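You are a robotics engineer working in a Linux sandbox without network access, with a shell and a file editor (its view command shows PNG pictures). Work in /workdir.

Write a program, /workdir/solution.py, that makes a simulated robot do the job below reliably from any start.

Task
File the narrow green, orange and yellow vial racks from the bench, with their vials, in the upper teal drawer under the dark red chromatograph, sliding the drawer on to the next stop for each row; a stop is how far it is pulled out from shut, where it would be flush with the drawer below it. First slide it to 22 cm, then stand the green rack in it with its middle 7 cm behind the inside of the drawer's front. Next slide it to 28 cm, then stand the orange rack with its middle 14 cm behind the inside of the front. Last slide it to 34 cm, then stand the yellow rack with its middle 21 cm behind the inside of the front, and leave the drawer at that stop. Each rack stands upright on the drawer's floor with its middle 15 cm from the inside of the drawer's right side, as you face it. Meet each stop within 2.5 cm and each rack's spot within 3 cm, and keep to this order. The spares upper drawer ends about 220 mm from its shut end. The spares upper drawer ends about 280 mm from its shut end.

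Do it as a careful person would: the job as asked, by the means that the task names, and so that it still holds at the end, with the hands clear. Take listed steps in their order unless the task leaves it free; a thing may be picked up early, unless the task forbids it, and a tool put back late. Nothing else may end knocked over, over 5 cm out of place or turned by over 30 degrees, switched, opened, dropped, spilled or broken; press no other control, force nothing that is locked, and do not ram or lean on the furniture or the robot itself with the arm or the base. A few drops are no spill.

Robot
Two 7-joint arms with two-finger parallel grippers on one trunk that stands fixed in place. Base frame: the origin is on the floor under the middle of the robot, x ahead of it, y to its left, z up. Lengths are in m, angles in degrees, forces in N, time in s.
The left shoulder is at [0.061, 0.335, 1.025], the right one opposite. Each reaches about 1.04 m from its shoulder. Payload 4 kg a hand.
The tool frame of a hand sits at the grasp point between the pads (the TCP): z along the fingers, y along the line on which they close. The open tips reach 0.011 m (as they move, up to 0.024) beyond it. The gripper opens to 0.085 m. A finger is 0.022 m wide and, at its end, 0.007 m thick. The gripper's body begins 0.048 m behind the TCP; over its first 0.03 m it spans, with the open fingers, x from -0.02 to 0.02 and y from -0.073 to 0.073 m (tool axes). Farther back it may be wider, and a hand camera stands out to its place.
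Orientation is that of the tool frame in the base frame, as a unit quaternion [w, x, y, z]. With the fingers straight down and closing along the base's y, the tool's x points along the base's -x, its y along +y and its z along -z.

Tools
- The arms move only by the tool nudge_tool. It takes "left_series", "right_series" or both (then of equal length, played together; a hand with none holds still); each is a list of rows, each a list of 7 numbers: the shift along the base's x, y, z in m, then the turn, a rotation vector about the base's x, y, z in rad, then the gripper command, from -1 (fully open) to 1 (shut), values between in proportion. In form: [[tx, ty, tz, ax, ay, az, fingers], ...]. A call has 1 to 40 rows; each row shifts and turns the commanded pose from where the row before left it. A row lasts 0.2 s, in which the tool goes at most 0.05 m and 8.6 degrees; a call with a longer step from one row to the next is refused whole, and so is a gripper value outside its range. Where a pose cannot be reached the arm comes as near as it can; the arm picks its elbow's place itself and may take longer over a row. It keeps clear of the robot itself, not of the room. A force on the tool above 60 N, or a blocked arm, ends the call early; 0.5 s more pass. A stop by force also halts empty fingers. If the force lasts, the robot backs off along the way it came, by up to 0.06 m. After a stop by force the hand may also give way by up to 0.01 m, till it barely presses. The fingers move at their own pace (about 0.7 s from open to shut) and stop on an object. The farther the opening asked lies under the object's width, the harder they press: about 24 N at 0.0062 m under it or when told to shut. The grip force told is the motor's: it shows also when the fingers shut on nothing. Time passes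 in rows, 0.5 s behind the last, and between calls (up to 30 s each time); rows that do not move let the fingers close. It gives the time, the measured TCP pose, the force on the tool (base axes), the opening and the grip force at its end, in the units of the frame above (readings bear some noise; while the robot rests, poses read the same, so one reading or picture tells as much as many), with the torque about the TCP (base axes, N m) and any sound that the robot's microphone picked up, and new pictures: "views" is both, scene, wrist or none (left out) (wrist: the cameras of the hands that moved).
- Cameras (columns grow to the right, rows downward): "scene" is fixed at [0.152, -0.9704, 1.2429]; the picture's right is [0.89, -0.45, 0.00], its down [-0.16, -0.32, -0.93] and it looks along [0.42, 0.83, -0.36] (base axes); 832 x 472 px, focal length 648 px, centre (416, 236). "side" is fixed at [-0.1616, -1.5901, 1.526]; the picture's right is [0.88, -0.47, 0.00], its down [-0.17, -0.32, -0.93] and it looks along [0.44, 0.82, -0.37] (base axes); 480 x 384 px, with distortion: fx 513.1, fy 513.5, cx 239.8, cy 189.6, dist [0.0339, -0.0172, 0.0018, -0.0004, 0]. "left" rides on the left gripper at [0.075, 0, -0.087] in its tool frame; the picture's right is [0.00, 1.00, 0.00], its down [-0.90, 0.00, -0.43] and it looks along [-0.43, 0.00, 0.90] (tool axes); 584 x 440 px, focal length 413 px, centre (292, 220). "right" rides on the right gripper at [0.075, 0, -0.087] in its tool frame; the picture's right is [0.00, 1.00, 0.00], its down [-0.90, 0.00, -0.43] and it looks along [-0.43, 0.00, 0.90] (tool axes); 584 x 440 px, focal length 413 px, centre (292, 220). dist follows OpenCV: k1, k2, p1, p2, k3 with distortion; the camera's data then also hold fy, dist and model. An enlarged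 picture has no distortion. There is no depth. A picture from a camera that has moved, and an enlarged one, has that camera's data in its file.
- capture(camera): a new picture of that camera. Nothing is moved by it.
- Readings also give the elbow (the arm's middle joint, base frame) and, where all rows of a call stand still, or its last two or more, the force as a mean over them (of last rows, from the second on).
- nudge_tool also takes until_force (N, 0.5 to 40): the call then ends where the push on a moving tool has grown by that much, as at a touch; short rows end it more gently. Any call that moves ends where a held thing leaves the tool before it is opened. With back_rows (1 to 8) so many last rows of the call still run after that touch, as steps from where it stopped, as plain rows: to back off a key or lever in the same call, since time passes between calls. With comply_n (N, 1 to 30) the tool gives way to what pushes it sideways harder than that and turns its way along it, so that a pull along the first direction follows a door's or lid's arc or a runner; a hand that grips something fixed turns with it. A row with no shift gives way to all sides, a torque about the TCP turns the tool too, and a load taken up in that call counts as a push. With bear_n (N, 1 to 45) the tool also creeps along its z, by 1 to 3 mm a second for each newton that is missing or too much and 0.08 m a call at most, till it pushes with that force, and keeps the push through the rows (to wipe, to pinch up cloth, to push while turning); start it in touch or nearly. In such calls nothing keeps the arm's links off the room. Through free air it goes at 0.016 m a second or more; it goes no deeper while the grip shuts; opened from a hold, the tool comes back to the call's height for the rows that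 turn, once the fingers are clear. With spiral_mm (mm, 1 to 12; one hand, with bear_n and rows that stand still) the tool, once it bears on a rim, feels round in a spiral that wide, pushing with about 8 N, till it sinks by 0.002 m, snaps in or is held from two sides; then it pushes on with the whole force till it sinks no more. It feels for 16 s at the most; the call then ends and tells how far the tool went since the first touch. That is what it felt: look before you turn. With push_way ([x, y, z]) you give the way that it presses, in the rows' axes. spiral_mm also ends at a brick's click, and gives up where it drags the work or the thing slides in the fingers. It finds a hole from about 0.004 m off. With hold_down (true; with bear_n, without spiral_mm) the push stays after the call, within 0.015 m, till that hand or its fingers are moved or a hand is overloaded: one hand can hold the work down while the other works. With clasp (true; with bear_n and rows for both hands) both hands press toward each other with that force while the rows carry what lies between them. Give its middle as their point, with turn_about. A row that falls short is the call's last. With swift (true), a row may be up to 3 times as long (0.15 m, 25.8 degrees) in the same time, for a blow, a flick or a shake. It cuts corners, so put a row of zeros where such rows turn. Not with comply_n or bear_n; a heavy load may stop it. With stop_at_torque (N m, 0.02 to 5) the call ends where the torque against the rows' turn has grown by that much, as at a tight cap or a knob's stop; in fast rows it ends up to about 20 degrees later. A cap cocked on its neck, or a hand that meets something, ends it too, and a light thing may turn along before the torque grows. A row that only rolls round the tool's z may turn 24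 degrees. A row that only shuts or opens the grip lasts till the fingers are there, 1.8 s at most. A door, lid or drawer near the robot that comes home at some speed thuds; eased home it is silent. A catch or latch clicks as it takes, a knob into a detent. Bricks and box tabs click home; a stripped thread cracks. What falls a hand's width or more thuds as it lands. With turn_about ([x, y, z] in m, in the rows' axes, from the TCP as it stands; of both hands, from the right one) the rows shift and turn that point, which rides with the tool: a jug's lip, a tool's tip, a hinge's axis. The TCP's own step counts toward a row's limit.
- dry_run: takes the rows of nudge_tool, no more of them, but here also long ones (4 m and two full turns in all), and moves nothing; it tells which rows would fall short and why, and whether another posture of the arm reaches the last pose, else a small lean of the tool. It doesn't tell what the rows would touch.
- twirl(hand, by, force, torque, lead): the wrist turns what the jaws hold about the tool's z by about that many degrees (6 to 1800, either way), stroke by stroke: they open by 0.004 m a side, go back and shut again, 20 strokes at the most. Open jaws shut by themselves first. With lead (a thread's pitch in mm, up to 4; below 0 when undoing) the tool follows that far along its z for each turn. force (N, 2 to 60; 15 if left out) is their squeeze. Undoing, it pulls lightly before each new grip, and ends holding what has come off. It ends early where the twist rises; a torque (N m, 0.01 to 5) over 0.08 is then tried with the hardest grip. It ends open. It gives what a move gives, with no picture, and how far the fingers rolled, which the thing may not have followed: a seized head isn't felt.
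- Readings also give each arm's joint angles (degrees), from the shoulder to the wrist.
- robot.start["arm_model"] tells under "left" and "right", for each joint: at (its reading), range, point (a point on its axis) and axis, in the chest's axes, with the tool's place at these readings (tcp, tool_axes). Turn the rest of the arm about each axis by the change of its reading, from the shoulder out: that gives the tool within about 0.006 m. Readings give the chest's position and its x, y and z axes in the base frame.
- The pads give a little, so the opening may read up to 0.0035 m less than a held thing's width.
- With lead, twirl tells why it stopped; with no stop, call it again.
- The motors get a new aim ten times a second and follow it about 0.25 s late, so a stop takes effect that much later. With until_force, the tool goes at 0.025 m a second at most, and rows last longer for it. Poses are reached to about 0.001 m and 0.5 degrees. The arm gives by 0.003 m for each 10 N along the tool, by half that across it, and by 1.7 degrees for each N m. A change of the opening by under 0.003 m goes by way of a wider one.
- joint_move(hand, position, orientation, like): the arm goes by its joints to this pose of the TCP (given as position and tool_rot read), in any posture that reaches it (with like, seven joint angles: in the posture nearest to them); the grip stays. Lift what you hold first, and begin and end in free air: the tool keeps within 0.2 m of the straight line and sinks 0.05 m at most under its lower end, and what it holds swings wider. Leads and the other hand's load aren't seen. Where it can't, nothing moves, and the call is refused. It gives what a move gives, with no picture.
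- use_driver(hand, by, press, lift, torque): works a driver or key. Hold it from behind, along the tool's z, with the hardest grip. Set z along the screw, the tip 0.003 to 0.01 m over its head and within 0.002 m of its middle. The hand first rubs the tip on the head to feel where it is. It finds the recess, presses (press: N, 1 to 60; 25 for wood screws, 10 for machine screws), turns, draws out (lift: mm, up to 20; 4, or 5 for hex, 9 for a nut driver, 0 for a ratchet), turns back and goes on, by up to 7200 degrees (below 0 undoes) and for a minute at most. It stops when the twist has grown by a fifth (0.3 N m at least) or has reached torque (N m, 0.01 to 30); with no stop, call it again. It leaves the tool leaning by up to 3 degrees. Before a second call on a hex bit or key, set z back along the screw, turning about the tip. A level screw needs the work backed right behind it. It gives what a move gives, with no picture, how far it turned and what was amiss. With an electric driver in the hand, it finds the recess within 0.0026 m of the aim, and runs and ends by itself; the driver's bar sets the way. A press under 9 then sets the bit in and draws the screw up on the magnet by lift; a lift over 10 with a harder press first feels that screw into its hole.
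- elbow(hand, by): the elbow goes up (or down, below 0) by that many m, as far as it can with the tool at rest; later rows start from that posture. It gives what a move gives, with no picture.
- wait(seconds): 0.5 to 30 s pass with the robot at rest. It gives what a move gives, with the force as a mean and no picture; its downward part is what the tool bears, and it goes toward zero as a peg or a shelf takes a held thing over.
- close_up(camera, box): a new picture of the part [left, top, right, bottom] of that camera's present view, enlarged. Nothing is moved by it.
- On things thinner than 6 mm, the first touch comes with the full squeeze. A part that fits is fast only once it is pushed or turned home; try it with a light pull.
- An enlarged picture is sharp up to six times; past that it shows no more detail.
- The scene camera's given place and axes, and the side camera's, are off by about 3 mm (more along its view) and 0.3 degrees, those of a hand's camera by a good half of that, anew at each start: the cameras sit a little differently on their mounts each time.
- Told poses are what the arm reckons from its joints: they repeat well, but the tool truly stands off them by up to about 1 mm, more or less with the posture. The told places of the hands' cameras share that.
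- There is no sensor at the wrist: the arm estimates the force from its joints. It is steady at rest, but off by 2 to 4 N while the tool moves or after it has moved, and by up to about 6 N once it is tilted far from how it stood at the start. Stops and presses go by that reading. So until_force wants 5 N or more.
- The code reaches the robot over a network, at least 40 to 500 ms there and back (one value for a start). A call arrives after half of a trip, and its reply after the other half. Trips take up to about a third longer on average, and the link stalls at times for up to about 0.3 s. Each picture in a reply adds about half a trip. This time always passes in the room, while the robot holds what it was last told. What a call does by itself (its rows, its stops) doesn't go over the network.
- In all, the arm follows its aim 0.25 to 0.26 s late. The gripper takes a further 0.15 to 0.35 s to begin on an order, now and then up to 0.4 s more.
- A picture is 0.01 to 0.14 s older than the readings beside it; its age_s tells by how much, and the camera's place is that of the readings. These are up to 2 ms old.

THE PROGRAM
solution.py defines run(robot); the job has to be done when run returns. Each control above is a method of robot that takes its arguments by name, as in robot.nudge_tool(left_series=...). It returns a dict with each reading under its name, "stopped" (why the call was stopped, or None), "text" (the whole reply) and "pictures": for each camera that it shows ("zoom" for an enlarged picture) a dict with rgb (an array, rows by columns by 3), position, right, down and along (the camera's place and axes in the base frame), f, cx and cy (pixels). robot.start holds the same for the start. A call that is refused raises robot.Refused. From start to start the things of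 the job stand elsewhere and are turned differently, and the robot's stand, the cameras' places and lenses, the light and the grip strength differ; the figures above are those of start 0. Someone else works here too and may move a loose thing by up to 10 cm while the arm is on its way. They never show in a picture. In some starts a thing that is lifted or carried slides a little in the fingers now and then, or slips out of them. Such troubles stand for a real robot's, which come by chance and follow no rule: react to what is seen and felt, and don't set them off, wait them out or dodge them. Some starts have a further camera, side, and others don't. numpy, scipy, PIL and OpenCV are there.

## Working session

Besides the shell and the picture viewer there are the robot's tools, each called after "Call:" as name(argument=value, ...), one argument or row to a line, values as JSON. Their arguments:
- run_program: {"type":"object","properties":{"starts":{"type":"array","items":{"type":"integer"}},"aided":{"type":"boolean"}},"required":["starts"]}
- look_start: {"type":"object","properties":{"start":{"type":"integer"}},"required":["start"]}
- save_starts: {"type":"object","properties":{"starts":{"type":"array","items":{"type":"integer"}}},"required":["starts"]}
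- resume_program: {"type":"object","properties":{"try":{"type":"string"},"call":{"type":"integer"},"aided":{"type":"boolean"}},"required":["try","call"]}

Start 0 reads:
t: 0.0
left_position: [0.5374, 0.0827, 0.9801]
left_tool_rot: [0.0, 0.0, 1.0, 0.0]
left_force: [0.0, 0.0, 0.0]
left_ft_torque: [0.0, 0.0, 0.0]
left_finger_gap: 0.0853
left_grasp_force: 0.1
left_joint angles: [12.5, 36.8, -27.7, 71.0, 16.6, 76.1, 140.6]
left_elbow: [0.3049, 0.282, 1.3639]
right_position: [0.516, -0.3885, 0.9983]
right_tool_rot: [0.001, 0.0, 1.0, 0.0]
right_force: [0.0, 0.0, 0.0]
right_ft_torque: [0.0, 0.0, 0.0]
right_finger_gap: 0.0853
right_grasp_force: 0.1
right_joint angles: [31.6, 32.5, 64.1, 88.2, -29.7, 77.9, -144.8]
right_elbow: [0.2619, -0.2169, 1.3761]
chest position: [0.0001, -0.0, 1.0249]
chest axes: [[1.0, -0.0002, 0.0], [0.0002, 1.0, 0.0], [0.0, 0.0, 1.0]]
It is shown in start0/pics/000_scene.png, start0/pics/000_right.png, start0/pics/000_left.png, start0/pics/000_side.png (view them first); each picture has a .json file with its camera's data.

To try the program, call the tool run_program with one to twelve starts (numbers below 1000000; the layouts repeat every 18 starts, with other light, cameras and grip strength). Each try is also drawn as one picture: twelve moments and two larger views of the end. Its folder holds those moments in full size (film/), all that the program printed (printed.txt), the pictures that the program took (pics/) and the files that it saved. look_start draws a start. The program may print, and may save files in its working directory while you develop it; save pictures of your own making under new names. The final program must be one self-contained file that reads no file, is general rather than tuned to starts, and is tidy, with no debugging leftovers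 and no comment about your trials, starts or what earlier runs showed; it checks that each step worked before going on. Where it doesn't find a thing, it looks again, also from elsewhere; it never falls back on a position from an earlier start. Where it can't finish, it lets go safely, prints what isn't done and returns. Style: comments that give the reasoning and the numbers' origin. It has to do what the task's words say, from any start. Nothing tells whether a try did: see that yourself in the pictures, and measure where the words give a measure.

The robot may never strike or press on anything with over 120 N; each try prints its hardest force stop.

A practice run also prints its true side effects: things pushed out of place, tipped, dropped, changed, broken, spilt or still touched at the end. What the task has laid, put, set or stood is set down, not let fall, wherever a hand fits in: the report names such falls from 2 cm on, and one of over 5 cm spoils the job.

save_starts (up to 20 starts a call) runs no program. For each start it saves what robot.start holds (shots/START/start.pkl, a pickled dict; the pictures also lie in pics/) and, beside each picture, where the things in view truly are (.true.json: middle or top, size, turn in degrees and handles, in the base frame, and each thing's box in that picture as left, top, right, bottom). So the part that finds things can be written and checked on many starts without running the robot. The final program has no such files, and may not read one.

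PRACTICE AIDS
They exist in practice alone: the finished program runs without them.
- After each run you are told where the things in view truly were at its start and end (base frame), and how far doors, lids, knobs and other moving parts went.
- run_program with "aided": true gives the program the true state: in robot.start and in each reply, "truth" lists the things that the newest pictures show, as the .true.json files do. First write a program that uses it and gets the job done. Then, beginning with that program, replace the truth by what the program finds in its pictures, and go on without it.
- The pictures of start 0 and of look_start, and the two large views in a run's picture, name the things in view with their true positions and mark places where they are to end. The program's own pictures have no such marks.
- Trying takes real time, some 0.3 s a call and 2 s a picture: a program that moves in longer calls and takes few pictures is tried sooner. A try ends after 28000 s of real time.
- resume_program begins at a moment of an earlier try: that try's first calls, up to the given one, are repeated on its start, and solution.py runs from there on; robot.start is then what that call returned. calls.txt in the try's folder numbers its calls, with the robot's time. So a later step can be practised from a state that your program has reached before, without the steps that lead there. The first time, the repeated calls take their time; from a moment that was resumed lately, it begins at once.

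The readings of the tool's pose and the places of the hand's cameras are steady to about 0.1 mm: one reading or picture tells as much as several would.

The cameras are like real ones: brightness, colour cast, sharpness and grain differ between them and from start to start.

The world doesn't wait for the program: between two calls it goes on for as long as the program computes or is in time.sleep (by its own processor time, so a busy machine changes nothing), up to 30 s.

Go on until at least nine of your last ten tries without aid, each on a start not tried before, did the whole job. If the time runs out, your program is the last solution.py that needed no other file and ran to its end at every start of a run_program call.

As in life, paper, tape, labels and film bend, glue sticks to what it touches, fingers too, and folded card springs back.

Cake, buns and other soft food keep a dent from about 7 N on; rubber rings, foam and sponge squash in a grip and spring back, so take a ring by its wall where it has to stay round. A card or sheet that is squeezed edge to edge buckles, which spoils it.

```bash
cd /workdir; ls -laR . | head -50; cat start0/pics/*.json
```

```text
.:
total 16
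drwxr-xr-x  4 agent agent 4096 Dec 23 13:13 .
drwxr-xr-x 22 root  root  4096 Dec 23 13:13 ..
drwxr-xr-x  2 agent agent 4096 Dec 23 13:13 pics
drwxr-xr-x  3 agent agent 4096 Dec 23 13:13 start0

./pics:
total 8
drwxr-xr-x 2 agent agent 4096 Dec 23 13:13 .
drwxr-xr-x 4 agent agent 4096 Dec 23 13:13 ..

./start0:
total 12
drwxr-xr-x 3 agent agent 4096 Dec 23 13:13 .
drwxr-xr-x 4 agent agent 4096 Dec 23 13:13 ..
drwxr-xr-x 2 agent agent 4096 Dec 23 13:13 pics

./start0/pics:
total 1476
drwxr-xr-x 2 agent agent   4096 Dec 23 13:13 .
drwxr-xr-x 3 agent agent   4096 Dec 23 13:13 ..
-rw-r--r-- 1 agent agent    195 Jan  1  1970 000_left.json
-rw-r--r-- 1 agent agent 272293 Jan  1  1970 000_left.png
-rw-r--r-- 1 agent agent    198 Jan  1  1970 000_right.json
-rw-r--r-- 1 agent agent 339389 Jan  1  1970 000_right.png
-rw-r--r-- 1 agent agent    197 Jan  1  1970 000_scene.json
-rw-r--r-- 1 agent agent 591004 Jan  1  1970 000_scene.png
-rw-r--r-- 1 agent agent    277 Jan  1  1970 000_side.json
-rw-r--r-- 1 agent agent 276784 Jan  1  1970 000_side.png
{"position": [0.4615, 0.0839, 1.0671], "right": [0.0009, 1.0, 0.0005], "down": [0.9027, -0.0011, 0.4304], "along": [0.4304, 0.0001, -0.9027], "f": 412.9, "cx": 292.0, "cy": 220.0, "age_s": 0.033}{"position": [0.4406, -0.3884, 1.0856], "right": [0.0006, 1.0, -0.0003], "down": [0.9021, -0.0004, 0.4316], "along": [0.4316, -0.0005, -0.9021], "f": 412.9, "cx": 292.0, "cy": 220.0, "age_s": 0.035}{"position": [0.152, -0.9704, 1.2429], "right": [0.8944, -0.4473, 0.0], "down": [-0.1623, -0.3246, -0.9318], "along": [0.4168, 0.8334, -0.3629], "f": 648.4, "cx": 416.0, "cy": 236.0, "age_s": 0.04}{"position": [-0.1616, -1.5901, 1.526], "right": [0.8804, -0.4743, 0.0], "down": [-0.1746, -0.3242, -0.9297], "along": [0.441, 0.8185, -0.3682], "f": 513.1,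 "cx": 239.8, "cy": 189.6, "fy": 513.5, "dist": [0.0339, -0.0172, 0.0018, -0.0004, 0], "model": "radial", "age_s": 0.076}
```

View /workdir/start0/pics/000_scene.png

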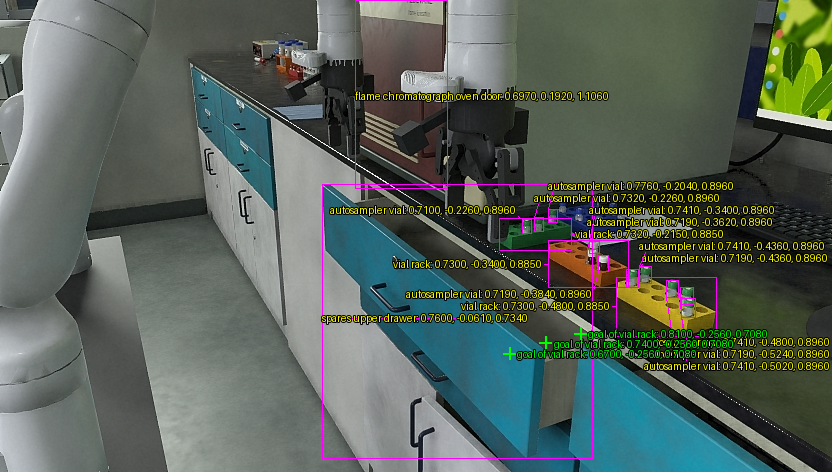

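View /workdir/start0/pics/000_right.png

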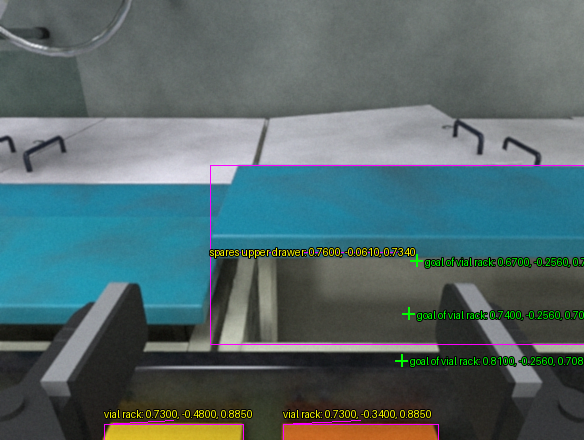

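View /workdir/start0/pics/000_left.png

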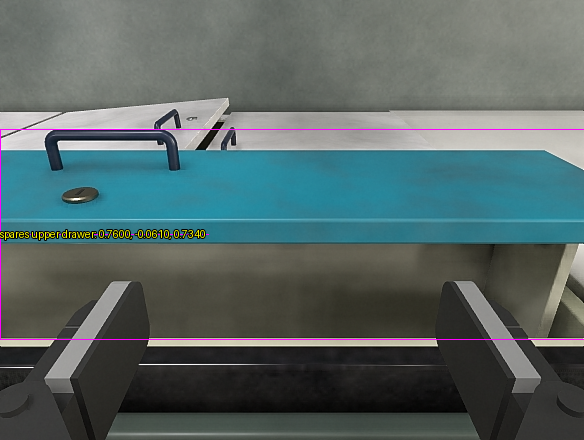

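View /workdir/start0/pics/000_side.png

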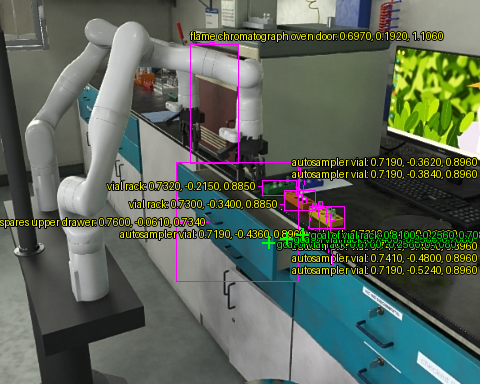

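Call:
save_starts(
  starts=[0,1,2,3,4,5,6,7,8,9,10,11,12,13,14,15,16,17,18,19],
)

```text
shots/0: start.pkl, pics/000_scene.true.json, pics/000_right.true.json, pics/000_left.true.json, pics/000_side.true.json
shots/1: start.pkl, pics/000_scene.true.json, pics/000_right.true.json, pics/000_left.true.json, pics/000_side.true.json
shots/2: start.pkl, pics/000_scene.true.json, pics/000_right.true.json, pics/000_left.true.json, pics/000_side.true.json
shots/3: start.pkl, pics/000_scene.true.json, pics/000_right.true.json, pics/000_left.true.json, pics/000_side.true.json
shots/4: start.pkl, pics/000_scene.true.json, pics/000_right.true.json, pics/000_left.true.json, pics/000_side.true.json
shots/5: start.pkl, pics/000_scene.true.json, pics/000_right.true.json, pics/000_left.true.json, pics/000_side.true.json
shots/6: start.pkl, pics/000_scene.true.json, pics/000_right.true.json, pics/000_left.true.json, pics/000_side.true.json
shots/7: start.pkl, pics/000_scene.true.json, pics/000_right.true.json, pics/000_left.true.json, pics/000_side.true.json
shots/8: start.pkl, pics/000_scene.true.json, pics/000_right.true.json, pics/000_left.true.json, pics/000_side.true.json
shots/9: start.pkl, pics/000_scene.true.json, pics/000_right.true.json, pics/000_left.true.json, pics/000_side.true.json
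shots/10: start.pkl, pics/000_scene.true.json, pics/000_right.true.json, pics/000_left.true.json, pics/000_side.true.json
shots/11: start.pkl, pics/000_scene.true.json, pics/000_right.true.json, pics/000_left.true.json, pics/000_side.true.json
shots/12: start.pkl, pics/000_scene.true.json, pics/000_right.true.json, pics/000_left.true.json, pics/000_side.true.json
shots/13: start.pkl, pics/000_scene.true.json, pics/000_right.true.json, pics/000_left.true.json, pics/000_side.true.json
shots/14: start.pkl, pics/000_scene.true.json, pics/000_right.true.json, pics/000_left.true.json, pics/000_side.true.json
shots/15: start.pkl, pics/000_scene.true.json, pics/000_right.true.json, pics/000_left.true.json, pics/000_side.true.json
shots/16: start.pkl, pics/000_scene.true.json, pics/000_right.true.json, pics/000_left.true.json, pics/000_side.true.json
shots/17: start.pkl, pics/000_scene.true.json, pics/000_right.true.json, pics/000_left.true.json, pics/000_side.true.json
shots/18: start.pkl, pics/000_scene.true.json, pics/000_right.true.json, pics/000_left.true.json, pics/000_side.true.json
shots/19: start.pkl, pics/000_scene.true.json, pics/000_right.true.json, pics/000_left.true.json, pics/000_side.true.json
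```

```bash
cd /workdir; ls shots/0 shots/0/pics; python3 -c "
import pickle
d=pickle.load(open('shots/0/start.pkl','rb'))
for k,v in d.items():
    if k=='pictures':
        for c,p in v.items(): print(c,{a:(b if a!='rgb' else b.shape) for a,b in p.items()})
    else: print(k,repr(v))
"; cat shots/0/pics/000_scene.true.json; nproc; free -g; python3 -V; pip list 2>/dev/null
```

```text
shots/0:
pics
start.pkl

shots/0/pics:
000_left.json
000_left.png
000_left.true.json
000_right.json
000_right.png
000_right.true.json
000_scene.json
000_scene.png
000_scene.true.json
000_side.json
000_side.png
000_side.true.json
stopped None
text 't: 0.0\nleft_position: [0.5374, 0.0827, 0.9801]\nleft_tool_rot: [0.0, 0.0, 1.0, 0.0]\nleft_force: [0.0, 0.0, 0.0]\nleft_ft_torque: [0.0, 0.0, 0.0]\nleft_finger_gap: 0.0853\nleft_grasp_force: 0.1\nleft_joint angles: [12.5, 36.8, -27.7, 71.0, 16.6, 76.1, 140.6]\nleft_elbow: [0.3049, 0.282, 1.3639]\nright_position: [0.516, -0.3885, 0.9983]\nright_tool_rot: [0.001, 0.0, 1.0, 0.0]\nright_force: [0.0, 0.0, 0.0]\nright_ft_torque: [0.0, 0.0, 0.0]\nright_finger_gap: 0.0853\nright_grasp_force: 0.1\nright_joint angles: [31.6, 32.5, 64.1, 88.2, -29.7, 77.9, -144.8]\nright_elbow: [0.2619, -0.2169, 1.3761]\nchest position: [0.0001, -0.0, 1.0249]\nchest axes: [[1.0, -0.0002, 0.0], [0.0002, 1.0, 0.0], [0.0, 0.0, 1.0]]'
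t 0.0
left_position [0.5374, 0.0827, 0.9801]
left_tool_rot [0.0, 0.0, 1.0, 0.0]
left_force [0.0, 0.0, 0.0]
left_ft_torque [0.0, 0.0, 0.0]
left_finger_gap 0.0853
left_grasp_force 0.1
left_joint angles [12.5, 36.8, -27.7, 71.0, 16.6, 76.1, 140.6]
left_elbow [0.3049, 0.282, 1.3639]
right_position [0.516, -0.3885, 0.9983]
right_tool_rot [0.001, 0.0, 1.0, 0.0]
right_force [0.0, 0.0, 0.0]
right_ft_torque [0.0, 0.0, 0.0]
right_finger_gap 0.0853
right_grasp_force 0.1
right_joint angles [31.6, 32.5, 64.1, 88.2, -29.7, 77.9, -144.8]
right_elbow [0.2619, -0.2169, 1.3761]
chest position [0.0001, -0.0, 1.0249]
chest axes [[1.0, -0.0002, 0.0], [0.0002, 1.0, 0.0], [0.0, 0.0, 1.0]]
scene {'position': array([ 0.152 , -0.9704,  1.2429]), 'right': array([ 0.8944, -0.4473,  0.    ]), 'down': array([-0.1623, -0.3246, -0.9318]), 'along': array([ 0.4168,  0.8334, -0.3629]), 'f': 648.4, 'cx': 416.0, 'cy': 236.0, 'age_s': 0.04, 'rgb': (472, 832, 3)}
right {'position': array([ 0.4406, -0.3884,  1.0856]), 'right': array([ 6.e-04,  1.e+00, -3.e-04]), 'down': array([ 9.021e-01, -4.000e-04,  4.316e-01]), 'along': array([ 4.316e-01, -5.000e-04, -9.021e-01]), 'f': 412.9, 'cx': 292.0, 'cy': 220.0, 'age_s': 0.035, 'rgb': (440, 584, 3)}
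left {'position': array([0.4615, 0.0839, 1.0671]), 'right': array([9.e-04, 1.e+00, 5.e-04]), 'down': array([ 0.9027, -0.0011,  0.4304]), 'along': array([ 4.304e-01,  1.000e-04, -9.027e-01]), 'f': 412.9, 'cx': 292.0, 'cy': 220.0, 'age_s': 0.033, 'rgb': (440, 584, 3)}
side {'position': array([-0.1616, -1.5901,  1.526 ]), 'right': array([ 0.8804, -0.4743,  0.    ]), 'down': array([-0.1746, -0.3242, -0.9297]), 'along': array([ 0.441 ,  0.8185, -0.3682]), 'f': 513.1, 'cx': 239.8, 'cy': 189.6, 'fy': 513.5, 'dist': array([ 0.0339, -0.0172,  0.0018, -0.0004,  0.    ]), 'model': 'radial', 'age_s': 0.076, 'rgb': (384, 480, 3)}
arm_model {'left': {'at': [12.52, 36.79, -27.66, 70.98, 16.64, 76.07, 140.61], 'range': [[-175.0, 175.0], [-126.0, 126.0], [-175.0, 175.0], [2.0, 145.0], [-175.0, 175.0], [-117.0, 117.0], [-175.0, 175.0]], 'point': [[0.06, 0.33, -0.1284], [0.0612, 0.3352, 0.0], [0.1855, 0.3142, 0.1685], [0.305, 0.2819, 0.3387], [0.4578, 0.1485, 0.2904], [0.5372, 0.0831, 0.2649], [0.5371, 0.0829, 0.0975]], 'axis': [[0.0, 0.0, -1.0], [0.2167, 0.9762, 0.0], [0.5846, -0.1298, 0.8008], [0.5548, 0.7841, -0.278], [0.7501, -0.616, -0.2405], [0.6347, 0.7728, 0.0], [0.0003, -0.0002, -1.0]], 'slides': [False, False, False, False, False, False, False], 'tcp': [0.5371, 0.0829, -0.0446], 'tool_axes': [[-1.0, 0.0001, -0.0003], [0.0001, 1.0, -0.0002], [0.0003, -0.0002, -1.0]]}, 'right': {'at': [31.6, 32.54, 64.06, 88.16, -29.67, 77.9, -144.82], 'range': [[-175.0, 175.0], [-126.0, 126.0], [-175.0, 175.0], [2.0, 145.0], [-175.0, 175.0], [-117.0, 117.0], [-175.0, 175.0]], 'point': [[0.06, -0.33, -0.1284], [0.0628, -0.3346, 0.0], [0.1625, -0.2807, 0.1774], [0.2616, -0.2165, 0.3516], [0.4309, -0.329, 0.3052], [0.5157, -0.3885, 0.2832], [0.5161, -0.3884, 0.1157]], 'axis': [[0.0, 0.0, 1.0], [-0.524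, 0.8517, 0.0], [-0.4581, -0.2818, -0.843], [0.4164, 0.7699, -0.4836], [-0.7997, 0.5632, 0.2081], [0.5759, 0.8175, 0.0005], [-0.0016, 0.0005, 1.0]], 'slides': [False, False, False, False, False, False, False], 'tcp': [0.5163, -0.3885, -0.0263], 'tool_axes': [[-1.0, -0.0003, -0.0016], [-0.0003, 1.0, -0.0005], [0.0016, -0.0005, -1.0]]}}
{"time_s": 0.0, "things": [{"name": "spares upper drawer", "centre": [0.76, -0.061, 0.734], "handles": [[0.542, -0.061, 0.744]], "moves": "slides", "axis": [-1.0, 0.0, 0.0], "now": 0.08, "shut_open": [0.0, 0.36], "box": [322, 184, 592, 458]}, {"name": "vial rack", "centre": [0.732, -0.215, 0.885], "size": [0.11, 0.044, 0.02], "yaw": 0.0, "tilt": 0, "foot_top_z": [0.875, 0.895], "box": [499, 218, 571, 250]}, {"name": "vial rack", "centre": [0.73, -0.34, 0.885], "size": [0.11, 0.044, 0.02], "yaw": -90.0, "tilt": 0, "foot_top_z": [0.875, 0.895], "box": [548, 240, 628, 287]}, {"name": "vial rack", "centre": [0.73, -0.48, 0.885], "size": [0.11, 0.044, 0.02], "yaw": -90.0, "tilt": 0, "foot_top_z": [0.875, 0.895], "box": [616, 277, 716, 336]}, {"name": "autosampler vial", "centre": [0.719, -0.384, 0.896], "size": [0.012, 0.011, 0.032], "yaw": 180.0, "tilt": 0, "foot_top_z": [0.88, 0.912], "box": [598, 255, 608, 271]}, {"name": "autosampler vial", "centre": [0.719, -0.362, 0.896], "size": [0.012, 0.011, 0.032], "yaw": 180.0, "tilt": 0, "foot_top_z": [0.88, 0.912], "box": [587, 249, 597, 265]}, {"name": "flame chromatograph oven door", "centre": [0.697, 0.192, 1.106], "handles": [[0.654, 0.015, 1.018]], "moves": "turns", "axis": [0.0, 0.0, -1.0], "pivot": [0.681, 0.397, 0.875], "now": 0.0, "shut_open": [0.0, 105.0], "box": [355, 0, 447, 188]}, {"name": "autosampler vial", "centre": [0.719, -0.436, 0.896], "size": [0.012, 0.011, 0.032], "yaw": 180.0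, "tilt": 0, "foot_top_z": [0.88, 0.912], "box": [626, 269, 638, 287]}, {"name": "autosampler vial", "centre": [0.741, -0.436, 0.896], "size": [0.012, 0.011, 0.032], "yaw": 180.0, "tilt": 0, "foot_top_z": [0.88, 0.912], "box": [639, 266, 651, 283]}, {"name": "autosampler vial", "centre": [0.741, -0.34, 0.896], "size": [0.012, 0.011, 0.032], "yaw": 180.0, "tilt": 0, "foot_top_z": [0.88, 0.912], "box": [589, 241, 599, 253]}, {"name": "autosampler vial", "centre": [0.741, -0.48, 0.896], "size": [0.012, 0.011, 0.032], "yaw": 180.0, "tilt": 0, "foot_top_z": [0.88, 0.912], "box": [666, 280, 678, 297]}, {"name": "autosampler vial", "centre": [0.719, -0.524, 0.896], "size": [0.012, 0.011, 0.032], "yaw": 180.0, "tilt": 0, "foot_top_z": [0.88, 0.912], "box": [681, 298, 695, 317]}, {"name": "autosampler vial", "centre": [0.741, -0.502, 0.896], "size": [0.012, 0.011, 0.032], "yaw": 180.0, "tilt": 0, "foot_top_z": [0.88, 0.912], "box": [680, 287, 693, 304]}, {"name": "autosampler vial", "centre": [0.71, -0.226, 0.896], "size": [0.012, 0.011, 0.032], "yaw": -90.0, "tilt": 0, "foot_top_z": [0.88, 0.912], "box": [522, 219, 531, 233]}, {"name": "autosampler vial", "centre": [0.732, -0.226, 0.896], "size": [0.012, 0.011, 0.032], "yaw": -90.0, "tilt": 0, "foot_top_z": [0.88, 0.912], "box": [534, 217, 543, 231]}, {"name": "autosampler vial", "centre": [0.776, -0.204, 0.896], "size": [0.012, 0.011, 0.032], "yaw": -90.0, "tilt": 0, "foot_top_z": [0.88, 0.912], "box": [548, 209, 557, 222]}]}2
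               total        used        free      shared  buff/cache   available
Mem:               3           0           3           0           0           3
Swap:              0           0           0
Python 3.13.15
```

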